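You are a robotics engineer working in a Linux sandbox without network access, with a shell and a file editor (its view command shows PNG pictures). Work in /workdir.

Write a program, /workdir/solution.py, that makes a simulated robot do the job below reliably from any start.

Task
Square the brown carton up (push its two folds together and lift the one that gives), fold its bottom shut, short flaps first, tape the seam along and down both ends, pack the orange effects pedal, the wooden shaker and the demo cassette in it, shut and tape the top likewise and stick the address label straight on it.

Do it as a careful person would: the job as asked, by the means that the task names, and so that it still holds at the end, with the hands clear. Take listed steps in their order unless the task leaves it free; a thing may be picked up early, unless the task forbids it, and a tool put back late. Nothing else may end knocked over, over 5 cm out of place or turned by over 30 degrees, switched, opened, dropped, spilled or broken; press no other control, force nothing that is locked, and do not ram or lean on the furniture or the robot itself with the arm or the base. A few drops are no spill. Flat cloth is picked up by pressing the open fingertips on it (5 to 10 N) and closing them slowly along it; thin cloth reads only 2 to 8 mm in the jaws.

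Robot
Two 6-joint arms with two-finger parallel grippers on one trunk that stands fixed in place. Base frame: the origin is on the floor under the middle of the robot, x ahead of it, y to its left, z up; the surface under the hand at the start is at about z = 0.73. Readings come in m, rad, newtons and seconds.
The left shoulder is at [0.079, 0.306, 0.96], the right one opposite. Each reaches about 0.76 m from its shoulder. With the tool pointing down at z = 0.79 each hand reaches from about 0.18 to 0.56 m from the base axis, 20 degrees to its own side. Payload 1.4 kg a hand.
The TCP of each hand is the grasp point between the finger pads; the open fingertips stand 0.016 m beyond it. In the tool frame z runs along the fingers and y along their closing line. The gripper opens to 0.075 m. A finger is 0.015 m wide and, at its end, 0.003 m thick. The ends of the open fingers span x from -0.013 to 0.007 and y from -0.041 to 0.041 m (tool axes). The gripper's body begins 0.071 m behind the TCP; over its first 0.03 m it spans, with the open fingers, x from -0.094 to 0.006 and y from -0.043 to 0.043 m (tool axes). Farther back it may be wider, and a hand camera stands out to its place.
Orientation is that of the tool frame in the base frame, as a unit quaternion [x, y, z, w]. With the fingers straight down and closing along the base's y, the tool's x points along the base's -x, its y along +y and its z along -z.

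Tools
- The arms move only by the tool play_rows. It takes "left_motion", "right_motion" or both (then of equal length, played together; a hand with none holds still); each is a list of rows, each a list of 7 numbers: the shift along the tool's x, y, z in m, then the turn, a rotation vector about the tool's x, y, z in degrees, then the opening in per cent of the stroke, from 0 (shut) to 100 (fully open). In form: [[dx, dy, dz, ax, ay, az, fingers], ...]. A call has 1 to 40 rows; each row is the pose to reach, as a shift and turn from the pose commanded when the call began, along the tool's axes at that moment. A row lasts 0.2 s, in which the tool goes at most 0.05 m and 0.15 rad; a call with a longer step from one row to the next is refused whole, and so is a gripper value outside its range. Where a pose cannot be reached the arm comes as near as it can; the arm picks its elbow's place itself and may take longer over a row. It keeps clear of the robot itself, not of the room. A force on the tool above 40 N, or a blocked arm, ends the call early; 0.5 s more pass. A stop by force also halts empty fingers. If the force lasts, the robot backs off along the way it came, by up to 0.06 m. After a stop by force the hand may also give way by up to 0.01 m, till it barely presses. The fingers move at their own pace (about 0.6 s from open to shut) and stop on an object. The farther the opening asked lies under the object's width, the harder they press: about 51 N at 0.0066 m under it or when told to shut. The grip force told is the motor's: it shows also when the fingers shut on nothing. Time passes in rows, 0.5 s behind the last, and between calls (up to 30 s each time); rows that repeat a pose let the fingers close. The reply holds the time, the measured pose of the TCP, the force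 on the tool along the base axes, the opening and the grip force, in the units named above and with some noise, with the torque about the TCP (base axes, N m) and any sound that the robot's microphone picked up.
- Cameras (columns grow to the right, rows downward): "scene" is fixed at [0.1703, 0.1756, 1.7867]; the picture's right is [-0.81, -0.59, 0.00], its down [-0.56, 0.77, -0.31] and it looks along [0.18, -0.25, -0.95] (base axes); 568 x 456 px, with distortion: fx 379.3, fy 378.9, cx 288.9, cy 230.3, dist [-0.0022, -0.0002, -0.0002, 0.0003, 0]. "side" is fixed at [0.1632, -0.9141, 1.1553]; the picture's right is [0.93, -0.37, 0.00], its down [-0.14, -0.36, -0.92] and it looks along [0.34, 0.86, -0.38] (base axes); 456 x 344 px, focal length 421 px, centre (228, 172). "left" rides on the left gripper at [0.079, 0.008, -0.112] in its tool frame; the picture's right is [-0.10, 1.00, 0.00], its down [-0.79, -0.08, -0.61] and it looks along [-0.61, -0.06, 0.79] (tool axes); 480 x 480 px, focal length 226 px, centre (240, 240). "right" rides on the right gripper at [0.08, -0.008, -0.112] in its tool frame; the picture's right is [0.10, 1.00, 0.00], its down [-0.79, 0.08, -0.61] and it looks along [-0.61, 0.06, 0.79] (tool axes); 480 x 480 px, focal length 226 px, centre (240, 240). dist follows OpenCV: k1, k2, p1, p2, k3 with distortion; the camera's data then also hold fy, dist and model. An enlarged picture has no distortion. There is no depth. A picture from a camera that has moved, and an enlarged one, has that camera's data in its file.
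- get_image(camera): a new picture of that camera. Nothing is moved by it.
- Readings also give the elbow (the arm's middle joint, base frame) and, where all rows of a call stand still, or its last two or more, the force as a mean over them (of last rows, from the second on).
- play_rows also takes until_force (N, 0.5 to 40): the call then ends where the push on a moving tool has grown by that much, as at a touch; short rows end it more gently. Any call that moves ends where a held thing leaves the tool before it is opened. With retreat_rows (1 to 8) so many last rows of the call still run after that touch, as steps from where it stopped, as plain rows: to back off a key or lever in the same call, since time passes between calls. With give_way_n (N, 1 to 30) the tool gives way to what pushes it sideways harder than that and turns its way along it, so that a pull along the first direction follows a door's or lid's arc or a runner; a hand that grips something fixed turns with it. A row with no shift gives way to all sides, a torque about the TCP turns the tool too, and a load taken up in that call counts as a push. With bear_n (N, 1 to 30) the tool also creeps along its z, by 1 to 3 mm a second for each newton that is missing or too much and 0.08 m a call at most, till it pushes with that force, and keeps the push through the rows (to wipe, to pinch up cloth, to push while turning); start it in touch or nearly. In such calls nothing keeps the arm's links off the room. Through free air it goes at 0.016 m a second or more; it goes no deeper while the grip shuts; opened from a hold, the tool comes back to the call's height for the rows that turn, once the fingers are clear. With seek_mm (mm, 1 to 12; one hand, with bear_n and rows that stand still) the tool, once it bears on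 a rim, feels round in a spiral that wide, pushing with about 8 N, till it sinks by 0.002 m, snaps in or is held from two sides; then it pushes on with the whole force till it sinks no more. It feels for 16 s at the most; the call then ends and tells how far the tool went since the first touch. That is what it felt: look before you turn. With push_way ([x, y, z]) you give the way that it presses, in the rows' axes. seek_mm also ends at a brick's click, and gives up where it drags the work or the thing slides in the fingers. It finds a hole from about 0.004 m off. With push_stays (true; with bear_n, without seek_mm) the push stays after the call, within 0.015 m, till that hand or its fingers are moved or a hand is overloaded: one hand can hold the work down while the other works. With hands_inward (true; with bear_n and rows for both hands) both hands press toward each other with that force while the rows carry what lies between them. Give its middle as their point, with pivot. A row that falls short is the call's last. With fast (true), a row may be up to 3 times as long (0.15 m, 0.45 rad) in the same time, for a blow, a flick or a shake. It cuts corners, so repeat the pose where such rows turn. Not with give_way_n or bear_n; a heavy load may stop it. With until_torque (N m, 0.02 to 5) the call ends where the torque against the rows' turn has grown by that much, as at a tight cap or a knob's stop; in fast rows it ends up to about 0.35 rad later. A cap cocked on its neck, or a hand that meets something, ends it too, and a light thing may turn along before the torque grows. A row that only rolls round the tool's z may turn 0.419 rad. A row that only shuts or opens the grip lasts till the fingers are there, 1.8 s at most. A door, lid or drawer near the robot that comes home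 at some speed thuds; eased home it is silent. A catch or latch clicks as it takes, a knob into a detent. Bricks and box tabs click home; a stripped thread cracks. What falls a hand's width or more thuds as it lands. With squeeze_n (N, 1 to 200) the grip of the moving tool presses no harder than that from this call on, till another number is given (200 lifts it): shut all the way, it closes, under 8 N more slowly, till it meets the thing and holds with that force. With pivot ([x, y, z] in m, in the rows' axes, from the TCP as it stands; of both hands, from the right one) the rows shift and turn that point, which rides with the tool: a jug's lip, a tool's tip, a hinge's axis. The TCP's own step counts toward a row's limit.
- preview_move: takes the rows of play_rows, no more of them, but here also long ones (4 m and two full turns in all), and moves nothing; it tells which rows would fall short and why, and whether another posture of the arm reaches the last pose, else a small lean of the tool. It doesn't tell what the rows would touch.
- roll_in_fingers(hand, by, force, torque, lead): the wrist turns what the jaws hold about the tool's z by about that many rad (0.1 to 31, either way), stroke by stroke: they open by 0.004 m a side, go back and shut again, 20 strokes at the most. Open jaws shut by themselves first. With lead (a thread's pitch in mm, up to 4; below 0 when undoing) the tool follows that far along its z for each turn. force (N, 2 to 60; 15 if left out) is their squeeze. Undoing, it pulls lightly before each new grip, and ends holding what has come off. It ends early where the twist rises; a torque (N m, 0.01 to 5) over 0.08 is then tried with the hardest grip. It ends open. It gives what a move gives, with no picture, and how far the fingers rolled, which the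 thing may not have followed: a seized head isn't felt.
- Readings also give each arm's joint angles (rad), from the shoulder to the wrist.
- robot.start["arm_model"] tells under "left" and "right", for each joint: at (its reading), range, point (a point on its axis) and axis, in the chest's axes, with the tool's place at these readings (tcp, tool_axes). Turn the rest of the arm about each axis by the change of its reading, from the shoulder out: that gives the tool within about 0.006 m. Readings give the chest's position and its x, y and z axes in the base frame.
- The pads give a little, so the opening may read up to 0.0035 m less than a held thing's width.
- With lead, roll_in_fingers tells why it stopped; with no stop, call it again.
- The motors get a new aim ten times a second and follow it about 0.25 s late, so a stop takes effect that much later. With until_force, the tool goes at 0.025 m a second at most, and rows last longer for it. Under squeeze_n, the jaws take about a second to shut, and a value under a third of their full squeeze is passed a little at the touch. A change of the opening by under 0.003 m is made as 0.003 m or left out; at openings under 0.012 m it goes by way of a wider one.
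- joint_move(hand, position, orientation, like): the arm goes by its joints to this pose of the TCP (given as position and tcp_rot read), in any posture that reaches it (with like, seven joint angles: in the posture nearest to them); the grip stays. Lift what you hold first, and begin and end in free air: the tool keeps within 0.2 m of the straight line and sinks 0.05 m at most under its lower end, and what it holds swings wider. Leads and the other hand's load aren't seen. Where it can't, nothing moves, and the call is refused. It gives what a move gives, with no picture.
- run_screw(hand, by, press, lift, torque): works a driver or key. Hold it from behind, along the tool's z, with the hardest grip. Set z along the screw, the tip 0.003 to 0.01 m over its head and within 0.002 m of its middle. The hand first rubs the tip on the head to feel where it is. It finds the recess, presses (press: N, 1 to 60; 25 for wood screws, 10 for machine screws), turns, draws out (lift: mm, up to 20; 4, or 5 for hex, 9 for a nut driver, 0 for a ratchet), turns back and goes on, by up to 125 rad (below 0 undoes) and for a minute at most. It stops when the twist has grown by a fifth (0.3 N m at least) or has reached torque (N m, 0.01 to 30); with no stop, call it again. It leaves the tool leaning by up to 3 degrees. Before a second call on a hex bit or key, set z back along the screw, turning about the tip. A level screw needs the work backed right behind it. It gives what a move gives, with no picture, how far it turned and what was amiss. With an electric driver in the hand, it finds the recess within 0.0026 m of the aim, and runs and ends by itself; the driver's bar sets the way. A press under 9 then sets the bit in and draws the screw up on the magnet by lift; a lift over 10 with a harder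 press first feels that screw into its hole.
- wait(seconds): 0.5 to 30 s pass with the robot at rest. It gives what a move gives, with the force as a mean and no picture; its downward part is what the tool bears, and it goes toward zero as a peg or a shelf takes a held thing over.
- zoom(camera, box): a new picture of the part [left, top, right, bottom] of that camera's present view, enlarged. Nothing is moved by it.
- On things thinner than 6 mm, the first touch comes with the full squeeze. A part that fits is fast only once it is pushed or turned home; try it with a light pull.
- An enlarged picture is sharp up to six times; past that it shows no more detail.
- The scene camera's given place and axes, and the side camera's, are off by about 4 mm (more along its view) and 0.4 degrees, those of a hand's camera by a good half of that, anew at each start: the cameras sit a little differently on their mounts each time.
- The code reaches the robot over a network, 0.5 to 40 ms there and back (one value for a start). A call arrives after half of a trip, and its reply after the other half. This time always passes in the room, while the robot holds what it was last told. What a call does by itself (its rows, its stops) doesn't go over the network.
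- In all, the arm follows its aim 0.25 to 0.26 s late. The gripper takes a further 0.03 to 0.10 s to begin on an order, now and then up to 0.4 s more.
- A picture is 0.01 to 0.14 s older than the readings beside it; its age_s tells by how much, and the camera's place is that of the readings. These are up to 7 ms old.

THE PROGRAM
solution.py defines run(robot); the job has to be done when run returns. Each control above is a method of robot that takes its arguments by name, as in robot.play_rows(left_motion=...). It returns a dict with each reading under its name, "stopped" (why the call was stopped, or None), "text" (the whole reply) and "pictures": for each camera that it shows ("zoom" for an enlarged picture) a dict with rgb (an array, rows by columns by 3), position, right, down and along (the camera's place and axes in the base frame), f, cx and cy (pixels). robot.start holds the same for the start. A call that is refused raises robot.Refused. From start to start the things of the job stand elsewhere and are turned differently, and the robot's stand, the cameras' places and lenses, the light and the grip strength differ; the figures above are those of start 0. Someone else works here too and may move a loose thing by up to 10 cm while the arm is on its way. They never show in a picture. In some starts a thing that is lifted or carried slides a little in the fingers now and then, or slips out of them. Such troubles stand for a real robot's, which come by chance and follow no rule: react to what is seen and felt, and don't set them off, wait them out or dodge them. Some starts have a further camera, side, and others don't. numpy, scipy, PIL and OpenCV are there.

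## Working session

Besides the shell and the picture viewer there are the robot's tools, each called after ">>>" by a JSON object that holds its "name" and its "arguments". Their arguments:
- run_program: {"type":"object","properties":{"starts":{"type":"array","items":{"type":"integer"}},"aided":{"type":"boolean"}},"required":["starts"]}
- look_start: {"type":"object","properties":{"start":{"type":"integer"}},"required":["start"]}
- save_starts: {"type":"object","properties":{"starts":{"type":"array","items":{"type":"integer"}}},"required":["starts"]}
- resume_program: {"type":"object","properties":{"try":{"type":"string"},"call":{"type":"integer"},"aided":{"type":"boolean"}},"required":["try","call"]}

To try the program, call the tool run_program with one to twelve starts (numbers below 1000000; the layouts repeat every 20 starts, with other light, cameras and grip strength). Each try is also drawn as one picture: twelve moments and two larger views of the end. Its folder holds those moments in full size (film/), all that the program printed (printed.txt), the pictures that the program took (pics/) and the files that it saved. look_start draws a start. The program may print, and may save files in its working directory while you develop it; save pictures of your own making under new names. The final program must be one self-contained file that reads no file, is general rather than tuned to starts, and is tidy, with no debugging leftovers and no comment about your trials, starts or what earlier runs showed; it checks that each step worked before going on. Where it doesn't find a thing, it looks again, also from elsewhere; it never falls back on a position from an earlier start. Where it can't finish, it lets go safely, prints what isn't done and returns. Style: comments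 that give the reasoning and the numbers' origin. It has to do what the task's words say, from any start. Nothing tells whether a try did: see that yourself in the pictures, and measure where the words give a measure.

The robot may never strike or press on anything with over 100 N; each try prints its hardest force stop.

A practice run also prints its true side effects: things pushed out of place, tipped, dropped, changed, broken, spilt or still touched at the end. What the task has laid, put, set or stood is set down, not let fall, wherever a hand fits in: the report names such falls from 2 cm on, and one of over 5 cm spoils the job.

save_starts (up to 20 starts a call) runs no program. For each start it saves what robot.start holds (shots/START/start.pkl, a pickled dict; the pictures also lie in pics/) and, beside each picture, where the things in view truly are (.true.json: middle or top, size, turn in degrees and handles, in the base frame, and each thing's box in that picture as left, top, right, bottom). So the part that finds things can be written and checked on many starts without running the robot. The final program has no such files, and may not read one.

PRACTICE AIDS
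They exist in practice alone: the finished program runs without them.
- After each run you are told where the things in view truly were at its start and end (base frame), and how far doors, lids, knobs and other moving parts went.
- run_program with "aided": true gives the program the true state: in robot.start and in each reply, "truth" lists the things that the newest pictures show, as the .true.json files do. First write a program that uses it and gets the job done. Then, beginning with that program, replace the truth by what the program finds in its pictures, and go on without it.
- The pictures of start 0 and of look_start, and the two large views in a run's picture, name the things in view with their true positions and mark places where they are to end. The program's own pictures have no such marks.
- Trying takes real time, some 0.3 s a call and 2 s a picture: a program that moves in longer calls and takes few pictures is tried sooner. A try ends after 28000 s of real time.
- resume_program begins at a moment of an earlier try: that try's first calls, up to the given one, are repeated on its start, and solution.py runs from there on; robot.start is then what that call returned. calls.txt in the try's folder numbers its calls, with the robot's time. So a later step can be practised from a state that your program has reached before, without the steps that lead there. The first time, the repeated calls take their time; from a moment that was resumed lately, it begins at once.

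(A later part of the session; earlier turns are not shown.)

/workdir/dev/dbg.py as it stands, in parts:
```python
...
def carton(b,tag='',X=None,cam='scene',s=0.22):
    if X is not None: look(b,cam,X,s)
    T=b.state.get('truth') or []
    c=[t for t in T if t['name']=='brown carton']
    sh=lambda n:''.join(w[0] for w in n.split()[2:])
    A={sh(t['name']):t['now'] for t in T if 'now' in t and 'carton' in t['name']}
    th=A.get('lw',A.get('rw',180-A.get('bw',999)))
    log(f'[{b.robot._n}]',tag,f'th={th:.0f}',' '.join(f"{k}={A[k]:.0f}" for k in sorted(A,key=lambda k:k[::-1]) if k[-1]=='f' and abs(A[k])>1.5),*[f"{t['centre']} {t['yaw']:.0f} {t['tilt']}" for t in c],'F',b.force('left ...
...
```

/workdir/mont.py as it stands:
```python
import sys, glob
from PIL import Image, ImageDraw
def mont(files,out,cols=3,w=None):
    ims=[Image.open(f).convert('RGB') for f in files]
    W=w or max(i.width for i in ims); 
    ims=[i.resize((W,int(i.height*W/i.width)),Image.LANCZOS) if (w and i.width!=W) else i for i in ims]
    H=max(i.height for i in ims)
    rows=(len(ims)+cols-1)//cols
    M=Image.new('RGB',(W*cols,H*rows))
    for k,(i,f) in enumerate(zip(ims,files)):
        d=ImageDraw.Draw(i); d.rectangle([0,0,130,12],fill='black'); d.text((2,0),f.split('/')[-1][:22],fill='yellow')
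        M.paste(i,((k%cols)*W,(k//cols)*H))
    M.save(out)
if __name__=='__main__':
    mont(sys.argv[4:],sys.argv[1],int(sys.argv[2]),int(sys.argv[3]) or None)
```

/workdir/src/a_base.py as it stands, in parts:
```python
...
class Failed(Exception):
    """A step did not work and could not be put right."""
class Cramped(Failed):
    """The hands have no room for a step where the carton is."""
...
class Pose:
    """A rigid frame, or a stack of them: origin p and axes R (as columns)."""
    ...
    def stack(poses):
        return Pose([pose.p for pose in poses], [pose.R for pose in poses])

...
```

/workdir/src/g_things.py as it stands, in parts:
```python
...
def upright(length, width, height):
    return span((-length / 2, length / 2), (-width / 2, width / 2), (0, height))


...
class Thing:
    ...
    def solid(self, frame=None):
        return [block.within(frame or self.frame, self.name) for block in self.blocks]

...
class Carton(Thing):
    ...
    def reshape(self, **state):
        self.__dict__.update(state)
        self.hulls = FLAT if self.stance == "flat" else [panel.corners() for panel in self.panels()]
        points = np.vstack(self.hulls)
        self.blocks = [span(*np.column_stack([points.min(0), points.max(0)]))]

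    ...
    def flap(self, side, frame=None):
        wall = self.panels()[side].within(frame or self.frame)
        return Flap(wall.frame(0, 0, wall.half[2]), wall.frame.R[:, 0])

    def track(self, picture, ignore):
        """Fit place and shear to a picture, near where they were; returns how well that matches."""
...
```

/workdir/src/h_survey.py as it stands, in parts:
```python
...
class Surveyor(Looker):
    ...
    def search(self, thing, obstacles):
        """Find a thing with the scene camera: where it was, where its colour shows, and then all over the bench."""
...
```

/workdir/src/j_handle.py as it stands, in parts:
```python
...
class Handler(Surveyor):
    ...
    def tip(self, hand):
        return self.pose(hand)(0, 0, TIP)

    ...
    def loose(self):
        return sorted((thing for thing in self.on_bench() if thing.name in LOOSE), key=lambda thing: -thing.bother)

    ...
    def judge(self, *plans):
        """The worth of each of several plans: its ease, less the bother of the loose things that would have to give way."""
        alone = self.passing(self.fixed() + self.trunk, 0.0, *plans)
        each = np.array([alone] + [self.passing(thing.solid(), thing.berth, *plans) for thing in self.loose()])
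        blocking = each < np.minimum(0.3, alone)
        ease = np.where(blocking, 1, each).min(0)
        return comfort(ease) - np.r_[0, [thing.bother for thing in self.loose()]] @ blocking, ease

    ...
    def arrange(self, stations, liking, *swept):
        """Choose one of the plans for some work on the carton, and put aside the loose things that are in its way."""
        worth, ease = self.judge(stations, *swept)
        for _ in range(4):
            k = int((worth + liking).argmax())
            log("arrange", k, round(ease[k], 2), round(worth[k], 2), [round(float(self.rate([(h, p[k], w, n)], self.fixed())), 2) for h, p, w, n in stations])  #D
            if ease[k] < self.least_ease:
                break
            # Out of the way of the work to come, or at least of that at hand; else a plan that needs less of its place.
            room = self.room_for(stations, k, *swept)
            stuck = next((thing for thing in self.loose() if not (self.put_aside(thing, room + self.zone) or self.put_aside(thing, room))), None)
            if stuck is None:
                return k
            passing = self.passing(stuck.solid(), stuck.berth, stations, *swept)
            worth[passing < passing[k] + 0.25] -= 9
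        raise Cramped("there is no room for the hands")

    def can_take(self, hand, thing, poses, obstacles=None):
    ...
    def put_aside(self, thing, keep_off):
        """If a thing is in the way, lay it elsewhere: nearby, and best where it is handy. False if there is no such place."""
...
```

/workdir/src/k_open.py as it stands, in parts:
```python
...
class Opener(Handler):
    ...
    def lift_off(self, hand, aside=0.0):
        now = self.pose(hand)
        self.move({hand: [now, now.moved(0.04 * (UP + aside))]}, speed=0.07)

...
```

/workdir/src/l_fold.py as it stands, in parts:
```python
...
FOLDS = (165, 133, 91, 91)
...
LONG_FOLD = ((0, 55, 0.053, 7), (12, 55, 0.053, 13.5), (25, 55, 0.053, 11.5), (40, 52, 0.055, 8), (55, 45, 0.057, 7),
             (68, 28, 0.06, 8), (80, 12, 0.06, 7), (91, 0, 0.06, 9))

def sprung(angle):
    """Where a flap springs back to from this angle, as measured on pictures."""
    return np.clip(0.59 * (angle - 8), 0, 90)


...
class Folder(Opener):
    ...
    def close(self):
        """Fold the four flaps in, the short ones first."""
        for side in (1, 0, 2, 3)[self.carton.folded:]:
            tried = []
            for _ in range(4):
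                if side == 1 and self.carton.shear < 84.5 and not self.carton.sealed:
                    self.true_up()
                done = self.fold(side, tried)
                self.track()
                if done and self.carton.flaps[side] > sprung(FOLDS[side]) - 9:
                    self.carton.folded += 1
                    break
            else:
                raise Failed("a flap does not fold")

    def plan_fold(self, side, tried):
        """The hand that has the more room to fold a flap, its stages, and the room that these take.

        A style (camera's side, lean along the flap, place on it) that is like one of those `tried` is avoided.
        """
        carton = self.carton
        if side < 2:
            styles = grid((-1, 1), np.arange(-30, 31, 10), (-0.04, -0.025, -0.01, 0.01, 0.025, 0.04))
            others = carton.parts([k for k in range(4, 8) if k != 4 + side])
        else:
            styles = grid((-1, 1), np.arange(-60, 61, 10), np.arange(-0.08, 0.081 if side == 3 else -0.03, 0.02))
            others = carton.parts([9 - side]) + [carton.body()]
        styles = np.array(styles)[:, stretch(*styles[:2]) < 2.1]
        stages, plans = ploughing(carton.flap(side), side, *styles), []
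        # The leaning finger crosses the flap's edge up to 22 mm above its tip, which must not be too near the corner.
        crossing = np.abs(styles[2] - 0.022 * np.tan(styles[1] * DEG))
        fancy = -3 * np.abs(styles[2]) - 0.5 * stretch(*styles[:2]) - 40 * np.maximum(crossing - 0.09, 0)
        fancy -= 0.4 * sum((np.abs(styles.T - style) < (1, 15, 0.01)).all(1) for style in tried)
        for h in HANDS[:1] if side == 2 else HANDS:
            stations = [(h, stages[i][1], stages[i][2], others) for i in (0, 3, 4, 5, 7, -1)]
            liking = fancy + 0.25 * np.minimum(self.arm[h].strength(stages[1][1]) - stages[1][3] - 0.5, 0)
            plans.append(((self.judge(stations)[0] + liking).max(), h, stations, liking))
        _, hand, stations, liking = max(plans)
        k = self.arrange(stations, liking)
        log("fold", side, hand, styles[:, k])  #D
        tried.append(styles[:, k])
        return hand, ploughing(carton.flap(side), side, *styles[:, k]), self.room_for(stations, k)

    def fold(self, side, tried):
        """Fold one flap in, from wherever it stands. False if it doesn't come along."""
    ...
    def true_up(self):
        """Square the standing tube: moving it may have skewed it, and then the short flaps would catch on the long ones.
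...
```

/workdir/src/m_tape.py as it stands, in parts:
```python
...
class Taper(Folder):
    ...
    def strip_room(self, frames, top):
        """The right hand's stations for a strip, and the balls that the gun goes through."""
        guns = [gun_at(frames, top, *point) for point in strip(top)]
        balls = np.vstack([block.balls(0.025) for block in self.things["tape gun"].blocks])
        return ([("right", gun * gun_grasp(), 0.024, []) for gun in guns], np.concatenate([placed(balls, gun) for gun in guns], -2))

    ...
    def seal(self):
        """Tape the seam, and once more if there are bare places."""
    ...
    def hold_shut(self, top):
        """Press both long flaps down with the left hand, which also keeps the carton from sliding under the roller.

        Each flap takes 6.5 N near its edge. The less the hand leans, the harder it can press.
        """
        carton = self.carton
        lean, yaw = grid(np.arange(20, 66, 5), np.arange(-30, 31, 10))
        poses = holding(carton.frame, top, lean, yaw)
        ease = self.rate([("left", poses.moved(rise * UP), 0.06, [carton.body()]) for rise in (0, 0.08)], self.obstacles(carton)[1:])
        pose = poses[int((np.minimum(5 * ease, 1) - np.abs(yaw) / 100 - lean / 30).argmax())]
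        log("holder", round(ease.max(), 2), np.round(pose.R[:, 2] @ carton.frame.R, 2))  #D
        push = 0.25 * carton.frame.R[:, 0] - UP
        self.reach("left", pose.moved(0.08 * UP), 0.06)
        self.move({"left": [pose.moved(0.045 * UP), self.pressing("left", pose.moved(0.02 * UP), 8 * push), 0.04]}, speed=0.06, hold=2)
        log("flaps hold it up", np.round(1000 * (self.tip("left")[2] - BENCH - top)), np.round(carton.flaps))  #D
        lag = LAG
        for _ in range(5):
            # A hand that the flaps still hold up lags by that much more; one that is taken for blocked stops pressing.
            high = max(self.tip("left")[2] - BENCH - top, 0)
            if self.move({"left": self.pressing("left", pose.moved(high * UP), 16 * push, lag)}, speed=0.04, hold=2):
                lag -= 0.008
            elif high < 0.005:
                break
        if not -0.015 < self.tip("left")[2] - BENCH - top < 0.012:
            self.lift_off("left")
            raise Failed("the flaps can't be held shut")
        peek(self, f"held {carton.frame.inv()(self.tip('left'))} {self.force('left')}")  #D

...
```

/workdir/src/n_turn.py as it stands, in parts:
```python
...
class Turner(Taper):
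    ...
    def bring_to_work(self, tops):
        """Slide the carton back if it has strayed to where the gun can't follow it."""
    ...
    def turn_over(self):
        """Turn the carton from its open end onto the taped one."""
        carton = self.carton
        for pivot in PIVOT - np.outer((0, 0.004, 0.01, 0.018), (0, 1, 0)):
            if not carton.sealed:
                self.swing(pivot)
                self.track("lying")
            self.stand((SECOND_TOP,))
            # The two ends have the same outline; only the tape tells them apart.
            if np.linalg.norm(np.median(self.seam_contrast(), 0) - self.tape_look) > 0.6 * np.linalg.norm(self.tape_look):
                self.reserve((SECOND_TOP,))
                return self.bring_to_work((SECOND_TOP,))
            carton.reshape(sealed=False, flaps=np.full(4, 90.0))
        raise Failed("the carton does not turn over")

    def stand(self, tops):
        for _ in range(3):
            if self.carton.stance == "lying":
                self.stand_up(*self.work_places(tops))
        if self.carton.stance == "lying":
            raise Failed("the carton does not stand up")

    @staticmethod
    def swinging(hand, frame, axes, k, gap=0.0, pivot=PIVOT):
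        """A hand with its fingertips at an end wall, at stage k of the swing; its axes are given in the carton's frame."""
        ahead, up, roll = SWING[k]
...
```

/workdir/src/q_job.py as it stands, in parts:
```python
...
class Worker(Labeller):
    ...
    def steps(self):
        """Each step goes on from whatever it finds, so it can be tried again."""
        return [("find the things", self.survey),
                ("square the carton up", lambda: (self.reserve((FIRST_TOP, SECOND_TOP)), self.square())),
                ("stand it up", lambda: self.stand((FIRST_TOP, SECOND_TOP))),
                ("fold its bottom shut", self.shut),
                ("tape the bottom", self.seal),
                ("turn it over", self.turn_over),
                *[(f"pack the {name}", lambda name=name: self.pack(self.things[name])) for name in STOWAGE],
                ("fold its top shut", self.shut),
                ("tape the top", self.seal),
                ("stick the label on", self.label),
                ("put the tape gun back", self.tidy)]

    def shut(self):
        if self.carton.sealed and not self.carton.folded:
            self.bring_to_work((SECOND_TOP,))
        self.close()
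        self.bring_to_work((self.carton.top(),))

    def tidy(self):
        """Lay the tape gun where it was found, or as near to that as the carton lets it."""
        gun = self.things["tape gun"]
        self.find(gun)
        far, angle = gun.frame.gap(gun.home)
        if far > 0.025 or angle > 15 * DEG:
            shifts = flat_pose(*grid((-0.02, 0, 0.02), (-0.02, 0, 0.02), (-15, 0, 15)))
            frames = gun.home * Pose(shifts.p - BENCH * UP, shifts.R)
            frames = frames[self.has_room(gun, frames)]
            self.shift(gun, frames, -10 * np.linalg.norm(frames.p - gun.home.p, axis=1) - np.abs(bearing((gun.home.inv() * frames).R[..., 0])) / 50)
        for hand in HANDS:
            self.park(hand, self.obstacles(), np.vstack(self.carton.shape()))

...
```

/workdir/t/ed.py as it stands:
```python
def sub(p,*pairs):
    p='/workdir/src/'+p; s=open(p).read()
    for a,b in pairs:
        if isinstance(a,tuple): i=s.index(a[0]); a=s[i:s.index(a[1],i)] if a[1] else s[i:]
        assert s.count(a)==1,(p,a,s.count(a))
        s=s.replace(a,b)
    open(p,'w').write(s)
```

```bash
cd /workdir/t; cat > p22.py <<'EOF'
from ed import sub
sub('j_handle.py',
("""            stuck = next((thing for thing in self.loose() if not (self.put_aside(thing, room + self.zone) or self.put_aside(thing, room))), None)
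            if stuck is None:
                return k
            passing = self.passing(stuck.solid(), stuck.berth, stations, *swept)
            worth[passing < passing[k] + 0.25] -= 9
        raise Cramped("there is no room for the hands")
""",
"""            for thing in self.loose():
                if not (self.put_aside(thing, room + self.zone) or self.put_aside(thing, room)):
                    passing = self.passing(thing.solid(), thing.berth / 2, stations, *swept)
                    if passing[k] < self.least_ease:
                        worth[passing < passing[k] + 0.25] -= 9
                        break
            else:
                return k
        raise Cramped("there is no room for the hands")
"""))
sub('l_fold.py',
("(68, 28, 0.06, 8), (80","(68, 28, 0.06, 10), (80"),
("""        for side in (1, 0, 2, 3)[self.carton.folded:]:
            tried = []
            for _ in range(4):
                if side == 1 and self.carton.shear < 84.5 and not self.carton.sealed:
                    self.true_up()
                done = self.fold(side, tried)
                self.track()
                if done and self.carton.flaps[side] > sprung(FOLDS[side]) - 9:
                    self.carton.folded += 1
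                    break
            else:
                raise Failed("a flap does not fold")
""",
"""        carton = self.carton
        for side in (1, 0, 2, 3)[carton.folded:]:
            tried = []
            for _ in range(4):
                if side == 1 and carton.shear < 84.5 and not carton.sealed:
                    self.true_up()
                before = carton.frame
                done = self.fold(side, tried)
                self.track()
                # A fold moves the carton by about a centimetre; by much more only if that gives way instead of the flap.
                if side > 1 and before.gap(carton.frame)[0] > 0.03:
                    self.doubt(side)
                if done and carton.flaps[side] > sprung(FOLDS[side]) - 9:
                    carton.folded += 1
                    break
            else:
                raise Failed("a flap does not fold")

    def doubt(self, side):
        \"\"\"Take a long flap for hardly folded: from above, its inside looks like what it covers.\"\"\"
        self.carton.flaps[side] = 20.0
        self.carton.reshape(folded=side)
"""),
("""            plans.append(((self.judge(stations)[0] + liking).max(), h, stations, liking))
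""",
"""            # Close to its shoulder the right arm yields so much that it drags the empty carton along by the far flap.
            liking -= 0.6 * (side == 3 and h == "right" and not carton.sealed)
            plans.append(((self.judge(stations)[0] + liking).max(), h, stations, liking))
"""))
sub('m_tape.py',
("""        carton = self.carton
        top = carton.top()
        stations, swept = self.strip_room(Pose.stack([carton.frame]), top)
""",
"""        carton = self.carton
        top = carton.top()
        if carton.flaps[2:].min() < 35:
            self.doubt(2 + carton.flaps[2:].argmin())
            self.close()
            self.bring_to_work((top,))
        stations, swept = self.strip_room(Pose.stack([carton.frame]), top)
"""),
("""        lag = LAG
""",
"""        # Two folded flaps hold the hand up by 11 to 17 mm; one that it has missed is still too upright.
        if carton.flaps.min() < 90 and self.tip("left")[2] - BENCH - top < 0.007:
            self.lift_off("left")
            self.doubt(3)
            raise Failed("a flap stands open")
        lag = LAG
"""))
EOF
PYTHONPATH=. python3 p22.py; cat ../src/n_turn.py; grep -n "def lift_off" -A12 ../src/*.py
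```

```text
from m_tape import *

# The carton's height with the one end shut, and then with both.
FIRST_TOP, SECOND_TOP = FLAP + 2 * RIM + CARD / 2, 2 * RIM + CARD
# Held between two fingertips under its centre of gravity and a little in front of it, the carton swings over when lifted,
# and hangs 40 to 65 degrees short of upright. Their way from there (ahead, up, the left hand's roll): up, rolling to help
# it on; down till its edge is on the bench; and ahead, round that edge.
SWING = ((0, 0, 20), (0, 0.02, 20), (0, 0.045, 15), (-0.005, 0.065, 5), (-0.01, 0.065, -20),
         (-0.015, 0.04, -20), (0.005, 0.042, -20), (0.025, 0.038, -20), (0.035, 0.02, -20), (0.04, -0.004, -20))
PIVOT = vec(0, -0.026, 0.089)
SWING_ROOM = span((-0.108, 0.108), (-0.165, 0.105), (0.02, 0.27))
SLAB = span((-0.108, 0.108), (-0.2, 0.115), (-0.05, 0.3))  # between the planes of its end walls: no place for the arms then


class Turner(Taper):
    """Chooses where the carton is worked on, brings it there and turns it over."""

    def work_room(self, frames, tops):
        """The stations that matter most for the choice of a work place, and the balls swept there."""
        stations, swept = [], [placed(self.footprint().balls(0.02), frames)]
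        for top in tops:
            own, balls = self.strip_room(frames, top)
            stations += own + [("left", holding(frames, top + rise, 42), 0.06, []) for rise in (0, 0.08)]
            swept.append(balls)
        if FIRST_TOP in tops:
            swept.append(placed(SWING_ROOM.balls(0.02), frames))
        return stations, np.concatenate(swept, -2)

    @staticmethod
    def footprint():
        return upright(2 * LONG + CARD, 2 * SHORT + 0.02, FIRST_TOP)

    def work_places(self, tops, frames=None):
        """Frames for the standing carton, the best first, and their worth for closing it at these heights."""
        taped = self.carton.stance == "standing" and self.carton.flaps.min() == 90  # then it can only be slid straight
        step, bearings = (0.01, place_of(self.carton.frame)[2:]) if taped else (0.02, np.arange(-70, -45, 4))
        frames = frames or flat_pose(*grid(np.arange(0.38, 0.53, step), np.arange(-0.32, -0.07, step), bearings))
        worth, ease = self.judge(*self.work_room(frames, tops))
        worth += 15 * np.minimum(self.ground.depth(frames(self.footprint().corners()[::2] * 0.8)).min(-1), 0)
        # Of equally good places, those in the middle of what the arms can do leave the most room for error.
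        worth -= 2 * np.linalg.norm(frames.p[:, :2] - (0.45, -0.2), axis=1) + np.abs(bearing(frames.R[..., 0]) + 57) / 100
        order = np.argsort(-worth)[:300]
        frames, worth, ease = frames[order], worth[order], ease[order]
        styles = np.array([(0.06, -45, 65, -60), (0.06, -45, 65, -30), (0.03, -45, 65, -60), (0.085, -45, 65, -45), (0.085, -30, 65, -30)], float).T
        more = [self.anchors(frames, top, styles)[1].max(0) for top in tops]
        if FIRST_TOP in tops:
            more.append(self.swing_ease(frames) + 0.1)
        worth += comfort(np.min([ease] + more, 0)) - comfort(ease)
        order = np.argsort(-worth)[:24]
        log("places", np.round(place_of(frames[order[0]]), 3), np.round(worth[order[[0, -1]]], 2))  #D
        return frames[order], worth[order]

    def reserve(self, tops):
        """Keep the best work place free of loose things from now on."""
        frames = self.work_places(tops)[0][:1]
        stations, swept = self.work_room(frames, tops)
        self.zone = self.room_for(stations, 0, swept)
        self.site = [upright(2 * LONG + 0.03, 2 * SHORT + 0.03, FIRST_TOP).within(frames[0])]

    def bring_to_work(self, tops):
        """Slide the carton back if it has strayed to where the gun can't follow it."""
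        for _ in range(3):
            here = self.work_places(tops, Pose.stack([self.carton.frame]))[1][0]
            frames, worth = self.work_places(tops)
            if here > min(worth[0] - 0.35, 0.9):
                return
            self.drag(frames, worth)

    def turn_over(self):
        """Turn the carton from its open end onto the taped one."""
        carton = self.carton
        for pivot in PIVOT - np.outer((0, 0.004, 0.01, 0.018), (0, 1, 0)):
            if not carton.sealed:
                self.swing(pivot)
                self.track("lying")
            self.stand((SECOND_TOP,))
            # The two ends have the same outline; only the tape tells them apart.
            if np.linalg.norm(np.median(self.seam_contrast(), 0) - self.tape_look) > 0.6 * np.linalg.norm(self.tape_look):
                self.reserve((SECOND_TOP,))
                return self.bring_to_work((SECOND_TOP,))
            carton.reshape(sealed=False, flaps=np.full(4, 90.0))
        raise Failed("the carton does not turn over")

    def stand(self, tops):
        for _ in range(3):
            if self.carton.stance == "lying":
                self.stand_up(*self.work_places(tops))
        if self.carton.stance == "lying":
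            raise Failed("the carton does not stand up")

    @staticmethod
    def swinging(hand, frame, axes, k, gap=0.0, pivot=PIVOT):
        """A hand with its fingertips at an end wall, at stage k of the swing; its axes are given in the carton's frame."""
        ahead, up, roll = SWING[k]
        return frame * tipped(pivot + vec(SIDE[hand] * (LONG + CARD / 2 + gap), ahead, up), axes @ turn(UP, roll * (hand == "left")))

    def swing_stations(self, hand, frame, axes):
        return [(hand, self.swinging(hand, frame, axes, k, gap), 0.0, []) for k, gap in ((0, 0.03), (0, 0), (4, 0), (-1, 0.02))]

    def swing_ease(self, frames):
        """For each frame: the ease of the right hand, which has to reach round the carton to turn it over."""
        arm, eases = self.arm["right"], []
        for style in vec((135, 50, 45), (135, 60, -165), (120, 70, 165), (135, 40, -150)):
            stations = self.swing_stations("right", frames, leaning(*style))
            links = arm_balls(arm, arm.solve(stations[1][1])[0], np.zeros((0, 4)))
            links[..., :3] = (links[..., :3] - frames.p[:, None]) @ frames.R
            eases.append(np.minimum(self.rate(stations, self.fixed()), clearance(links, [SLAB]) / 0.025))
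        return np.max(eases, 0)

    def swing(self, pivot):
        carton = self.carton
        frame, u = carton.frame, carton.frame.R[:, 0]
        axes = {}
        for h in HANDS:
            some = turn(vec(0, 1, 0), SIDE[h] * 90) @ orientations(60)
            axes[h] = some[self.styles_for(lambda _, i: [(*station[:3], [SLAB.within(frame)]) for station in self.swing_stations(h, frame, some[i])],
                                           1, 0.5 * np.abs(some[:, 0, 2]))]
        self.arrange([station for h in HANDS for station in self.swing_stations(h, frame, axes[h])], 0.0,
                     placed(SWING_ROOM.balls(0.02), frame)[None])
        log("swing", [np.round(axes[h][0, :, 2], 2) for h in HANDS])  #D

        def tool(hand, k, gap=0.0):
            return self.swinging(hand, frame, axes[hand][0], k, gap, pivot)

        def squeezing(hand, k, force=6.5):
            """Enough to bear the carton's 1 N, and too little to keep it from swinging."""
            return self.pressing(hand, tool(hand, k), -SIDE[hand] * force * u + 0.5 * UP)

        for h in HANDS:
            self.reach(h, tool(h, 1, 0.03), 0.0)
        self.move({h: [tool(h, 0, 0.012), squeezing(h, 0, 2), squeezing(h, 0)] for h in HANDS}, speed=0.04, hold=2)
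        peek(self, "swing " + " ".join(f"{np.round(1000 * frame.inv()(self.tip(h)))} {np.round(self.force(h) @ frame.R)}" for h in HANDS))  #D
        self.move({h: [squeezing(h, k) for k in range(1, 5)] for h in HANDS}, speed=0.04, spin=20, hold=4)
        peek(self, "hangs")  #D
        self.move({h: [squeezing(h, k) for k in range(5, len(SWING))] for h in HANDS}, speed=0.03, hold=2)
        peek(self, "down")  #D
        self.move({h: [tool(h, -1), tool(h, -2, 0.03)] for h in HANDS}, speed=0.05)
        carton.frame = frame * Pose((0, 2 * pivot[1] + SWING[-1][0], 0))
        carton.reshape(sealed=True, shear=89.0, flaps=np.zeros(4), folded=0)  # the shut flaps have squared it
        for h in HANDS:
            self.park(h, self.obstacles(), np.vstack(carton.shape()))
../src/k_open.py:110:    def lift_off(self, hand, aside=0.0):
../src/k_open.py-111-        now = self.pose(hand)
../src/k_open.py-112-        self.move({hand: [now, now.moved(0.04 * (UP + aside))]}, speed=0.07)
../src/k_open.py-113-
../src/k_open.py-114-    def plan_spread(self, home, away, at):
../src/k_open.py-115-        """For plans that open the carton at `home`, swing it over at `away` and push at these places along its folds:
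../src/k_open.py-116-        each hand's styles, the stations, the liking, and the balls that the tube goes through."""
../src/k_open.py-117-        def stations(hand, k, style):
../src/k_open.py-118-            if hand == "left":
../src/k_open.py-119-                poses = [pusher(home[k], at[k], style, 0.005, up) for up in (0.003, 0.04)] + [pusher(away[k], at[k], style, 0, 0.01)]
../src/k_open.py-120-            else:
../src/k_open.py-121-                poses = [lifter(home[k], at[k], style, 0, 0.015, 0.004)] + [lifter(away[k], at[k], style, a) for a in (90, OVERFOLD)]
../src/k_open.py-122-            return [(hand, pose, 0.006, []) for pose in poses]
```

```bash
cd /workdir/t; cat > p22.py <<'EOF'
from ed import sub
sub('m_tape.py',
("""        if carton.flaps[2:].min() < 35:
            self.doubt(2 + carton.flaps[2:].argmin())
            self.close()
            self.bring_to_work((top,))
""",""))
sub('q_job.py',
('("tape the bottom", self.seal)','("tape the bottom", self.secure)'),
('("tape the top", self.seal)','("tape the top", self.secure)'),
("""    def tidy(self):
""",'''    def secure(self):
        """Tape an end; a long flap that stands too upright to be held down is first folded anew."""
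        long_flaps = self.carton.flaps[2:]
        if long_flaps.min() < 35:
            self.doubt(2 + long_flaps.argmin())
            self.shut()
        self.seal()

    def tidy(self):
'''))
EOF
PYTHONPATH=. python3 p22.py; cd ..; awk '/^\[3[0-9][0-9] |^\[4[0-9][0-9] /{p=1} /MARK turn/{p=0} p' runs/105_start43/log.txt | grep -E "roll|^tape|anchor|held|second|TRUTH|track" | cut -c1-210 | sed -n 1,130p
```

```text
[300 t=504] roll [-100.   12.  -10.    0.    7.] [-102.   -2.    9.] [ 1. -0.  6.]
[301 t=507] roll [-40.   9.  -8.   1.   7.] [-44.   2.  10.] [2. 1. 7.]
[306 t=519] roll [20. 10. 15.  1.  7.] [22.  1. 10.] [1. 1. 7.]
[307 t=523] roll [50. 10. 35.  1.  7.] [51. -0. 10.] [-0. -0.  7.]
[308 t=526] roll [70. 10. 55.  1.  7.] [71.  0.  9.] [ 0. -1.  6.]
[309 t=529] roll [85.  9. 78.  1.  7.] [83. -1.  8.] [ 1. -1.  7.]
anchor [0.54] [  0.09 -45.    65.   -30.  ]
[314 t=535] peek anchor [-0.0928  0.0463  0.1776] [ 1.1 -0.5 14.8] th=87 bbf=90 fbf=90 lbf=94 rbf=90 [0.324, -0.26, 0.856] -65 90
[315 t=536] roll [89.  8. 78.  1.  6.] [88.  0.  8.] [ 1. -1.  4.]
[316 t=537] roll [95.  8. 78.  1.  6.] [94.  1.  8.] [ 0. -0.  7.]
[317 t=538] roll [101.   8.  78.   1.   6.] [101.   1.   8.] [ 1. -0.  5.]
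[318 t=539] roll [107.   8.  78.   1.   4.] [115.   7.   1.] [-0. -1.  1.]
[319 t=540] roll [113.   8.  78.   1.   4.] [125.   8. -16.] [ 0. -1.  1.]
[320 t=541] roll [125. -13.  78.  -2.   0.] [119.  -3. -10.] [-1. -1.  1.]
[321 t=543] roll [119. -13.  78.  -6.   1.] [108. -10.  -3.] [-4. -2.  2.]
[322 t=544] roll [119. -39.  64.  -6.   1.] [ 66. -34.   8.] [0. 1. 2.]
[323 t=546] roll [119. -66.  50.  -6.   1.] [ 28. -45.   8.] [0. 0. 8.]
[324 t=546] peek second end [-0.0924  0.0462  0.1777] [ 1.7 -2.8 13.1] th=87 bbf=90 fbf=90 lbf=94 rbf=90 [0.334, -0.266, 0.856] -62 90
[325 t=551] roll [28.  8. 42. -3.  0.] [ -5. -17.  13.] [ 0. -0. -0.]
[326 t=553] roll [28.  8. 33. -3.  0.] [ -4. -14.  13.] [-1. -0.  0.]
[327 t=556] roll [63.  8. 45.  0.  0.] [56. -2. 11.] [0. 0. 1.]
[338 t=579] track 0.99 [  0.4    -0.23  -61.673] 86 [90. 90. 90. 90.] | true th=87 bbf=90 fbf=90 rbf=90 [0.334, -0.266, 0.856] -62 90 err [-4.  4.  1.] 0.3
tape [[7.5, 7.5, 7.8, 7.7, 8.1, 7.7, 7.6, 7.8, 7.7, 7.7, 7.6, 7.6, 7.8, 7.7, 7.7, 7.9, 8.2], [-1.3, -1.4, -1.5, -1.4, -1.5, -1.5, -1.2, -1.3, -1.2, -1.3, -1.2, -1.1, -1.6, -1.5, -1.6, -1.4, -1.4]]
tape [[0.0, 0.1, -0.1], [0.0, -0.1, -0.1]]
tape [[3.4, 3.4, 5.0], [-0.8, -0.7, -0.9]]
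[365 t=633] peek held [-0.0367 -0.0024  0.1784] [-2.3  3.6 13. ] th=87 bbf=90 fbf=90 lbf=94 rbf=90 [0.342, -0.273, 0.856] -62 90
[366 t=635] roll [-140.  -55.  -10.    0.    0.] [-141.   -2.  -56.] [ 1. -0.  0.]
[367 t=637] roll [-118.  -62.  -10.    2.    0.] [-129.    0.  -62.] [4. 0. 0.]
[368 t=639] roll [-120.  -62.  -10.    8.    0.] [-115.   -2.  -63.] [ 6.  0. -0.]
[369 t=642] roll [-120.    0.  -10.    6.    0.] [-117.   -5.   -6.] [ 6. -1. -0.]
[371 t=644] roll [-120.    4.  -10.    0.    0.] [-124.   -2.    1.] [ 1. -0.  0.]
[372 t=645] roll [-108.   24.  -10.    0.    0.] [-108.   -0.   20.] [-1.  0. -0.]
[373 t=646] roll [-100.   18.  -10.    0.    0.] [-101.   -1.   18.] [ 0. -0.  0.]
[374 t=648] roll [-100.   12.  -10.    0.    7.] [-102.   -1.   11.] [ 1. -0.  8.]
[375 t=650] roll [-40.  11.  -8.   1.   7.] [-45.   1.  11.] [1. 0. 8.]
[380 t=664] roll [20. 11. 15.  1.  7.] [20.  3. 12.] [1. 0. 8.]
[381 t=667] roll [50. 12. 35.  1.  7.] [53.  1. 11.] [-0.  1.  8.]
[382 t=670] roll [70. 11. 55.  1.  7.] [71.  0.  9.] [0. 1. 7.]
[383 t=673] roll [85.  9. 78.  1.  7.] [83.  0.  8.] [ 1. -0.  7.]
anchor [0.98] [  0.06 -45.    65.   -60.  ]
[388 t=681] peek anchor [-0.0628  0.044   0.1764] [ 1.4 -0.4 13.3] th=87 bbf=90 fbf=90 lbf=94 rbf=90 [0.341, -0.273, 0.856] -62 90
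[389 t=682] roll [89.  8. 78.  1.  6.] [86.  1.  8.] [ 2. -1.  6.]
[390 t=683] roll [95.  8. 78.  1.  6.] [93.  1.  8.] [ 2. -1.  6.]
[391 t=684] roll [101.   8.  78.   1.   6.] [99.  1.  8.] [ 1. -0.  6.]
[392 t=684] roll [107.   8.  78.   1.   6.] [124.  12. -15.] [ 1. -2.  1.]
[393 t=686] roll [124. -13.  78.  -2.   0.] [120.  -2. -13.] [-1. -0.  0.]
[394 t=688] roll [120. -13.  78.  -6.   1.] [118.  -3. -14.] [-6.  0.  1.]
[395 t=689] roll [120. -39.  64.  -6.   1.] [117.  -1. -36.] [-6.  0.  1.]
[396 t=691] roll [120. -66.  50.  -6.   1.] [116.  -0. -63.] [-6.  1.  1.]
[397 t=691] peek second end [-0.063   0.0448  0.1768] [ 2.  -2.2 11.7] th=88 bbf=90 fbf=90 lbf=94 rbf=90 [0.341, -0.274, 0.856] -62 90
[398 t=693] roll [116. -63.  42.  -3.   0.] [117.   2. -63.] [-4.  0. -0.]
[399 t=695] roll [116. -63.  33.  -3.   0.] [121.   8. -54.] [-4.  0.  2.]
[400 t=698] roll [151. -63.  45.   0.   0.] [146.  -2. -65.] [ 1. -0.  0.]
[412 t=723] track 0.99 [  0.408  -0.238 -61.826] 86 [90. 90. 90. 90.] | true th=88 bbf=90 fbf=90 rbf=90 [0.341, -0.274, 0.856] -62 90 err [-3.  4.  1.] 0.2
tape [[7.8, 7.7, 7.9, 8.0, 7.8, 7.9, 7.7, 7.7, 7.8, 7.8, 7.9, 7.9, 7.7, 7.9, 8.0, 8.0, 8.3], [-1.4, -1.3, -1.4, -1.5, -1.5, -1.4, -1.2, -1.4, -1.3, -1.4, -1.3, -1.4, -1.6, -1.6, -1.6, -1.7, -1.2]]
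tape [[0.1, 0.1, 0.0], [-0.2, -0.1, -0.0]]
tape [[3.2, 3.4, 4.1], [-0.5, -0.6, -0.6]]
[437 t=776] peek held [-0.0397 -0.0022  0.1784] [-2.2  4.9 13.3] th=88 bbf=90 fbf=90 lbf=94 rbf=90 [0.345, -0.278, 0.856] -62 90
[438 t=779] roll [-140.  -55.  -10.    0.    0.] [-141.   -1.  -55.] [ 1. -0.  2.]
[439 t=781] roll [-118.  -62.  -10.    2.    0.] [-126.    1.  -62.] [3. 0. 1.]
[440 t=783] roll [-120.  -62.  -10.    8.    0.] [-114.   -1.  -62.] [ 6.  1. -1.]
[441 t=785] roll [-120.    0.  -10.    6.    0.] [-116.   -4.   -6.] [ 5. -1. -1.]
[443 t=788] roll [-120.    4.  -10.    0.    0.] [-123.   -2.    1.] [1. 1. 2.]
[444 t=789] roll [-108.   24.  -10.    0.    0.] [-110.   -1.   20.] [-0.  1. -0.]
[445 t=790] roll [-100.   18.  -10.    0.    0.] [-102.   -0.   19.] [1. 0. 2.]
[446 t=791] roll [-100.   12.  -10.    0.    7.] [-105.    2.   16.] [1. 0. 9.]
[447 t=794] roll [-40.  16.  -8.   1.   7.] [-45.   1.  17.] [1. 1. 7.]
[452 t=807] roll [20. 17. 15.  1.  7.] [20.  2. 18.] [1. 0. 8.]
[453 t=811] roll [50. 18. 35.  1.  7.] [55.  0. 16.] [-0. -1.  8.]
[454 t=814] roll [70. 16. 55.  1.  7.] [72.  2. 14.] [ 0. -1.  7.]
[455 t=817] roll [85. 14. 78.  1.  7.] [84.  1. 10.] [ 1. -1.  6.]
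anchor [0.91] [  0.06 -45.    65.   -30.  ]
[460 t=825] peek anchor [-0.0631  0.0448  0.1784] [ 2.4 -0.9 12.1] th=88 bbf=90 fbf=90 lbf=94 rbf=90 [0.344, -0.279, 0.856] -62 90
[461 t=826] roll [90. 10. 78.  1.  6.] [87. -0. 10.] [1. 1. 6.]
[462 t=827] roll [96. 10. 78.  1.  6.] [93.  1.  9.] [ 1. -0.  6.]
[463 t=828] roll [102.  10.  78.   1.   6.] [100.   2.   9.] [ 1. -0.  6.]
[464 t=829] roll [108.  10.  78.   1.   4.] [107.   2.  10.] [ 1. -1.  4.]
[465 t=830] roll [114.  10.  78.   1.   4.] [113.   2.  10.] [1. 1. 5.]
[466 t=830] roll [120.  10.  78.   1.   4.] [130.   7.  -9.] [0. 0. 1.]
[467 t=832] roll [130. -11.  78.  -2.   0.] [128.  -1. -13.] [-0.  0.  2.]
[468 t=833] roll [128. -11.  78.  -6.   1.] [125.  -3. -14.] [-5.  0.  0.]
[469 t=835] roll [128. -37.  64.  -6.   1.] [121.  -5. -33.] [-7. -0.  1.]
[470 t=837] roll [128. -64.  50.  -6.   1.] [120.  -3. -62.] [-7. -0.  0.]
[471 t=837] peek second end [-0.0624  0.0454  0.1784] [ 1.8 -1.2 12.2] th=88 bbf=90 fbf=90 lbf=94 rbf=90 [0.35, -0.283, 0.856] -59 90
[472 t=839] roll [120. -62.  42.  -3.   0.] [119.   1. -62.] [-3. -0.  0.]
[473 t=841] roll [120. -62.  33.  -3.   0.] [124.  10. -52.] [-5. -0.  2.]
[474 t=844] roll [155. -62.  45.   0.   0.] [153.  -0. -66.] [ 1. -0.  0.]
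[485 t=868] track 0.99 [  0.415  -0.245 -59.303] 87 [90. 90. 90. 90.] | true th=88 bbf=90 fbf=90 rbf=90 [0.35, -0.283, 0.856] -59 90 err [-3.  3.  1.] -0.3
tape [[8.1, 7.7, 7.7, 7.8, 8.0, 7.8, 7.8, 7.7, 7.8, 8.0, 7.7, 7.7, 7.5, 7.6, 8.0, 8.0, 7.9], [-1.3, -1.3, -1.5, -1.4, -1.5, -1.3, -1.2, -1.4, -1.2, -1.3, -1.3, -1.3, -1.5, -1.5, -1.3, -1.4, -1.1]]
tape [[6.7, 7.0, 7.4], [-1.0, -1.0, -1.1]]
tape [[2.6, 2.3, 2.9], [-0.6, -0.3, -0.4]]
[509 t=929] track 0.74 [  0.405  -0.251 -59.303] 89 [0. 0. 0. 0.] | true th=88  [0.461, -0.204, 0.885] -85 180 err [  11.   -9. -102.] 25.7
[510 t=929] track 0.89 [  0.417  -0.197 -88.501] 89 [0. 0. 0. 0.] | true th=88  [0.461, -0.204, 0.885] -85 180 err [  33.    7. -102.] -3.5
[511 t=929] track 0.7 [  0.417  -0.197 -88.501] 89 [0. 0. 0. 0.] | true th=88  [0.461, -0.204, 0.885] -85 180 err [  33.    7. -102.] -3.5
    self.track("lying")
  File "/workdir/src/h_survey.py", line 121, in track
[516 t=936] track 0.7 [  0.417  -0.197 -88.501] 89 [0. 0. 0. 0.] | true th=88 rbf=90 [0.461, -0.204, 0.885] -85 180 err [  33.    7. -102.] -3.5
[517 t=936] track 0.89 [  0.418  -0.198 -88.62 ] 89 [0. 0. 0. 0.] | true th=88 rbf=90 [0.461, -0.204, 0.885] -85 180 err [  33.    7. -102.] -3.6
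[518 t=936] track 0.96 [  0.458  -0.199 -85.648] 89 [0. 0. 0. 0.] | true th=88 rbf=90 [0.461, -0.204, 0.885] -85 180 err [-3.  2.  0.] -0.6
[524 t=954]   !! stopped in row 8 (right hand): the held thing left the tool; the commanded pose is now the measured one
[528 t=964] track 0.98 [  0.406  -0.228 -58.116] 89 [0. 0. 0. 0.] | true th=88 bbf=90 [0.472, -0.191, 0.782] -58 90 err [-1.  2.  1.] -0.1
tape [[-0.0, 0.1, -0.2, -0.0, 0.0, 0.0, -0.1, 0.1, -0.1, 0.1, -0.1, -0.2, -0.2, -0.2, -0.3, -0.1, -0.1], [-0.2, -2.6, 1.3, 0.8, 1.2, 1.1, 1.5, 1.4, 1.2, 1.1, 1.1, 1.4, 1.4, 1.8, 1.4, 1.3, 0.7]]
```

```bash
cd /workdir; cat > t/se.py <<'EOF'
import re,glob,sys,numpy as np
for f in sorted(glob.glob(f'/workdir/runs/{sys.argv[1]}*/log.txt')):
    L=open(f).read().split('\n'); end='b'
    for i,l in enumerate(L):
        if 'MARK turn' in l: end='t'
        if 'peek anchor' in l:
            a=[m for m in L[max(0,i-8):i] if m.startswith('anchor')][-1]
            R=[]
            for m in L[i+1:i+30]:
                if 'peek second end' in m: s=m; break
                g=re.search(r'roll \[(.*?)\] \[(.*?)\]',m)
                if g: R.append(np.array(g[2].split(),float))
            p=lambda m:np.array(re.search(r'\[(\S+), (\S+), \S+\] (\S+)',m).groups(),float)
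            d=p(s)-p(l) if 'th=' in l else np.zeros(3)
            print(f.split('/')[3][:3]+'_'+f.split('/')[3][9:],end,re.sub(r' +',' ',a[7:]),' '.join('(%d,%d,%d)'%tuple(r) for r in R[-6:]),'moved %d %d'%(1000*np.linalg.norm(d[:2]),d[2]))
EOF
python3 t/se.py '10[05]'
```

```text
100_0 b [0.34] [ 0.09 -45. 65. -60. ] (110,2,8) (126,5,-13) (122,-2,-12) (116,-6,-12) (115,-6,-34) (113,-4,-63) moved 8 2
100_0 t [0.93] [ 0.045 -45. 65. -60. ] (107,0,10) (127,3,-3) (125,-2,-12) (121,-3,-12) (120,-4,-37) (120,-6,-64) moved 0 0
100_1 b [0.84] [ 0.045 -45. 65. -60. ] (108,2,8) (127,7,-10) (124,-1,-14) (121,-3,-15) (121,-2,-37) (119,-2,-64) moved 0 0
100_1 t [0.83] [ 0.045 -45. 65. -60. ] (106,-1,11) (130,7,-3) (127,-2,-11) (124,-2,-11) (123,-2,-36) (122,-3,-61) moved 0 0
100_12 b [0.54] [ 0.075 -45. 65. -30. ] (118,5,2) (128,6,-18) (124,0,-13) (121,0,-13) (120,-3,-38) (118,-3,-63) moved 1 0
100_12 b [0.46] [ 0.075 -45. 65. -30. ] (117,-1,9) (136,4,-11) (133,-1,-11) (129,-1,-10) (128,-2,-36) (125,-3,-62) moved 1 0
100_12 b [0.51] [ 0.075 -45. 65. -30. ] (105,0,8) (126,8,-11) (123,1,-14) (120,0,-14) (119,-4,-41) (117,-2,-65) moved 1 0
100_12 t [0.45] [ 0.075 -45. 65. -90. ] (105,0,8) (127,6,-2) (125,2,-12) (121,1,-10) (120,-2,-36) (120,-2,-64) moved 0 0
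100_13 b [0.93] [ 0.045 -45. 65. -60. ] (104,1,3) (119,7,-5) (121,2,-20) (119,0,-20) (119,-3,-41) (118,-2,-69) moved 1 0
100_13 t [0.93] [ 0.045 -45. 65. -60. ] (111,1,6) (127,2,-15) (122,-4,-12) (120,-5,-14) (118,-4,-40) (118,-4,-67) moved 0 0
100_2 b [0.69] [ 0.06 -45. 65. -30. ] (115,4,3) (124,5,-11) (121,1,-9) (119,1,-9) (118,2,-33) (117,3,-58) moved 1 0
100_2 b [0.63] [ 0.06 -45. 65. -30. ] (117,4,5) (127,6,-9) (125,3,-9) (123,2,-7) (122,1,-31) (120,4,-57) moved 0 0
100_4 b [0.55] [ 0.06 -45. 65. -90. ] (102,2,8) (119,6,-4) (118,1,-13) (116,0,-13) (113,-5,-37) (112,-3,-62) moved 3 1
100_4 t [0.93] [ 0.045 -45. 65. -60. ] (103,1,10) (124,5,-2) (121,-3,-11) (118,-3,-11) (118,-4,-37) (117,-4,-63) moved 0 0
100_6 b [0.79] [ 0.06 -45. 65. -60. ] (108,2,5) (125,6,-14) (122,-1,-15) (120,-2,-14) (119,-2,-39) (118,-1,-66) moved 1 0
100_6 t [0.74] [ 0.06 -45. 65. -60. ] (108,0,8) (128,5,-4) (126,-2,-14) (124,-3,-13) (123,-3,-39) (122,-2,-65) moved 0 0
100_7 b [0.38] [ 0.06 -30. 65. -30. ] (122,7,2) (135,10,-19) (128,-3,-10) (125,-4,-14) (123,-3,-36) (122,-2,-63) moved 0 0
100_7 t [0.93] [ 0.045 -45. 65. -60. ] (108,-1,10) (132,6,-9) (125,-4,-9) (121,-6,-8) (121,-5,-35) (120,-5,-61) moved 0 0
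100_9 b [0.14] [ 0.075 -30. 65. -30. ] (94,1,4) (126,12,-27) (114,-4,-9) (91,-12,4) (66,-17,6) (26,-28,6) moved 1 0
105_11 b [1.02] [ 0.045 -45. 65. -30. ] (115,4,-2) (124,6,-18) (120,-1,-16) (117,-4,-18) (115,-4,-39) (114,-3,-67) moved 2 0
105_11 t [1.17] [ 0.03 -45. 65. -60. ] (110,0,8) (131,4,-7) (126,-5,-13) (123,-6,-14) (123,-4,-37) (122,-5,-66) moved 0 0
105_14 b [1.1] [ 0.045 -45. 65. -60. ] (113,5,0) (123,6,-14) (119,-1,-11) (116,-2,-11) (112,-3,-34) (111,-3,-62) moved 8 2
105_14 t [1.1] [ 0.045 -45. 65. -60. ] (101,1,7) (126,7,-11) (120,-4,-13) (116,-5,-13) (116,-3,-38) (116,-2,-65) moved 0 0
105_18 b [1.09] [ 0.045 -45. 65. -60. ] (109,2,5) (126,5,-15) (121,-1,-16) (120,-3,-17) (119,-3,-41) (119,-1,-67) moved 0 0
105_18 t [0.96] [ 0.06 -45. 65. -60. ] (125,4,4) (139,6,-11) (130,-4,-8) (127,-6,-12) (126,-4,-35) (125,-5,-62) moved 0 0
105_19 b [0.73] [ 0.075 -45. 65. -60. ] (120,3,1) (131,5,-14) (127,-4,-11) (123,-4,-12) (122,-3,-35) (120,-2,-61) moved 0 0
105_19 t [0.8] [ 0.075 -45. 65. -60. ] (110,0,9) (132,5,-7) (127,-2,-11) (122,-2,-10) (122,-2,-35) (121,-2,-63) moved 0 0
105_2 b [0.67] [ 0.075 -45. 65. -60. ] (119,3,0) (127,5,-12) (122,-1,-10) (120,-1,-10) (119,0,-34) (118,2,-60) moved 0 0
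105_2 t [0.94] [ 0.06 -45. 65. -60. ] (105,-1,9) (126,2,-5) (123,0,-11) (120,-1,-10) (120,-1,-34) (120,-1,-62) moved 0 0
105_33 b [1.1] [ 0.045 -45. 65. -60. ] (97,-1,3) (121,7,-23) (116,-4,-17) (114,-5,-17) (114,-3,-42) (114,-2,-69) moved 0 0
105_33 t [1.08] [ 0.045 -45. 65. -60. ] (107,1,5) (131,6,-15) (122,-5,-13) (119,-6,-15) (118,-5,-41) (118,-3,-68) moved 0 0
105_43 b [0.54] [ 0.09 -45. 65. -30. ] (115,7,1) (125,8,-16) (119,-3,-10) (108,-10,-3) (66,-34,8) (28,-45,8) moved 11 3
105_43 b [0.98] [ 0.06 -45. 65. -60. ] (99,1,8) (124,12,-15) (120,-2,-13) (118,-3,-14) (117,-1,-36) (116,0,-63) moved 1 0
105_43 b [0.91] [ 0.06 -45. 65. -30. ] (113,2,10) (130,7,-9) (128,-1,-13) (125,-3,-14) (121,-5,-33) (120,-3,-62) moved 7 3
105_43 t [0.98] [ 0.06 -45. 65. -60. ] (102,0,8) (124,6,-6) (117,-4,-12) (115,-6,-15) (114,-4,-36) (114,-3,-66) moved 0 0
105_9 b [0.33] [ 0.06 -30. 65. -30. ] (97,1,-16) (102,-9,-5) (73,-24,5) (55,-28,-11) (35,-32,-36) moved 6 2
```

```bash
cd /workdir; cat pk.sh; ls runs/105_start43/pics | awk -F_ '$1>=326 && $1<=500' | tr '\n' ' '; ls runs/105_start43/ | head -50
```

```text
#!/bin/bash
# pk.sh run cols width tag... : montage of the peek pictures whose log line matches
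d=/workdir/runs/$1; cols=$2; w=$3; shift 3
python3 - "$d" "$cols" "$w" "$@" <<'P'
import sys,re,os,glob,subprocess
d,cols,w=sys.argv[1:4]; out=[]
for l in open(d+'/peeks.txt'):
    n,tag=l.strip().split(' ',1)
    if any(re.search(t,tag) for t in sys.argv[4:]): out.append(f'{d}/pk{n}.png')
subprocess.run(['python3','/workdir/mont.py','/workdir/v/a.png',cols,w]+out)
P
331_zoom.json 331_zoom.png 336_zoom.json 336_zoom.png 342_zoom.json 342_zoom.png 351_zoom.json 351_zoom.png 355_zoom.json 355_zoom.png 366_zoom.json 366_zoom.png 370_zoom.json 370_zoom.png 381_zoom.json 381_zoom.png 382_zoom.json 382_zoom.png 386_left.json 386_left.png 391_right.json 391_right.png 400_right.json 400_right.png 409_zoom.json 409_zoom.png 415_zoom.json 415_zoom.png 421_zoom.json 421_zoom.png 430_zoom.json 430_zoom.png 434_zoom.json 434_zoom.png 443_zoom.json 443_zoom.png 447_zoom.json 447_zoom.png 459_zoom.json 459_zoom.png 460_zoom.json 460_zoom.png 464_left.json 464_left.png 469_right.json 469_right.png 476_right.json 476_right.png 485_zoom.json 485_zoom.png 491_zoom.json 491_zoom.png 497_zoom.json 497_zoom.png calls.txt
film
film.png
in_all.pkl
in_all.png
label_hangs.png
log.txt
marks.txt
peeks.txt
pics
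pk089.png
pk096.png
pk103.png
pk129.png
pk185.png
pk291.png
pk296.png
pk302.png
pk310.png
pk314.png
pk324.png
pk328.png
pk365.png
pk370.png
pk376.png
pk384.png
pk388.png
pk397.png
pk401.png
pk437.png
pk442.png
pk448.png
pk456.png
pk460.png
pk471.png
pk475.png
pk501.png
pk503.png
pk505.png
pk667.png
pk732.png
pk737.png
pk743.png
pk751.png
pk755.png
pk764.png
pk768.png
pk805.png
pk812.png
pk816.png
```

```bash
cd /workdir; ls runs/105_start43/pics | grep -E "left.png" | tr '\n' ' '; d=runs/105_start43; python3 mont.py v/a.png 3 480 $d/pics/386_left.png $d/pics/464_left.png $(ls $d/pics/5[3-5]*_left.png | head -1) $d/pk397.png $d/pk401.png $d/pk471.png
```

```text
000_left.png 012_left.png 015_left.png 019_left.png 023_left.png 026_left.png 030_left.png 386_left.png 464_left.png 541_left.png 607_left.png 841_left.png 854_left.png 866_left.png 
```

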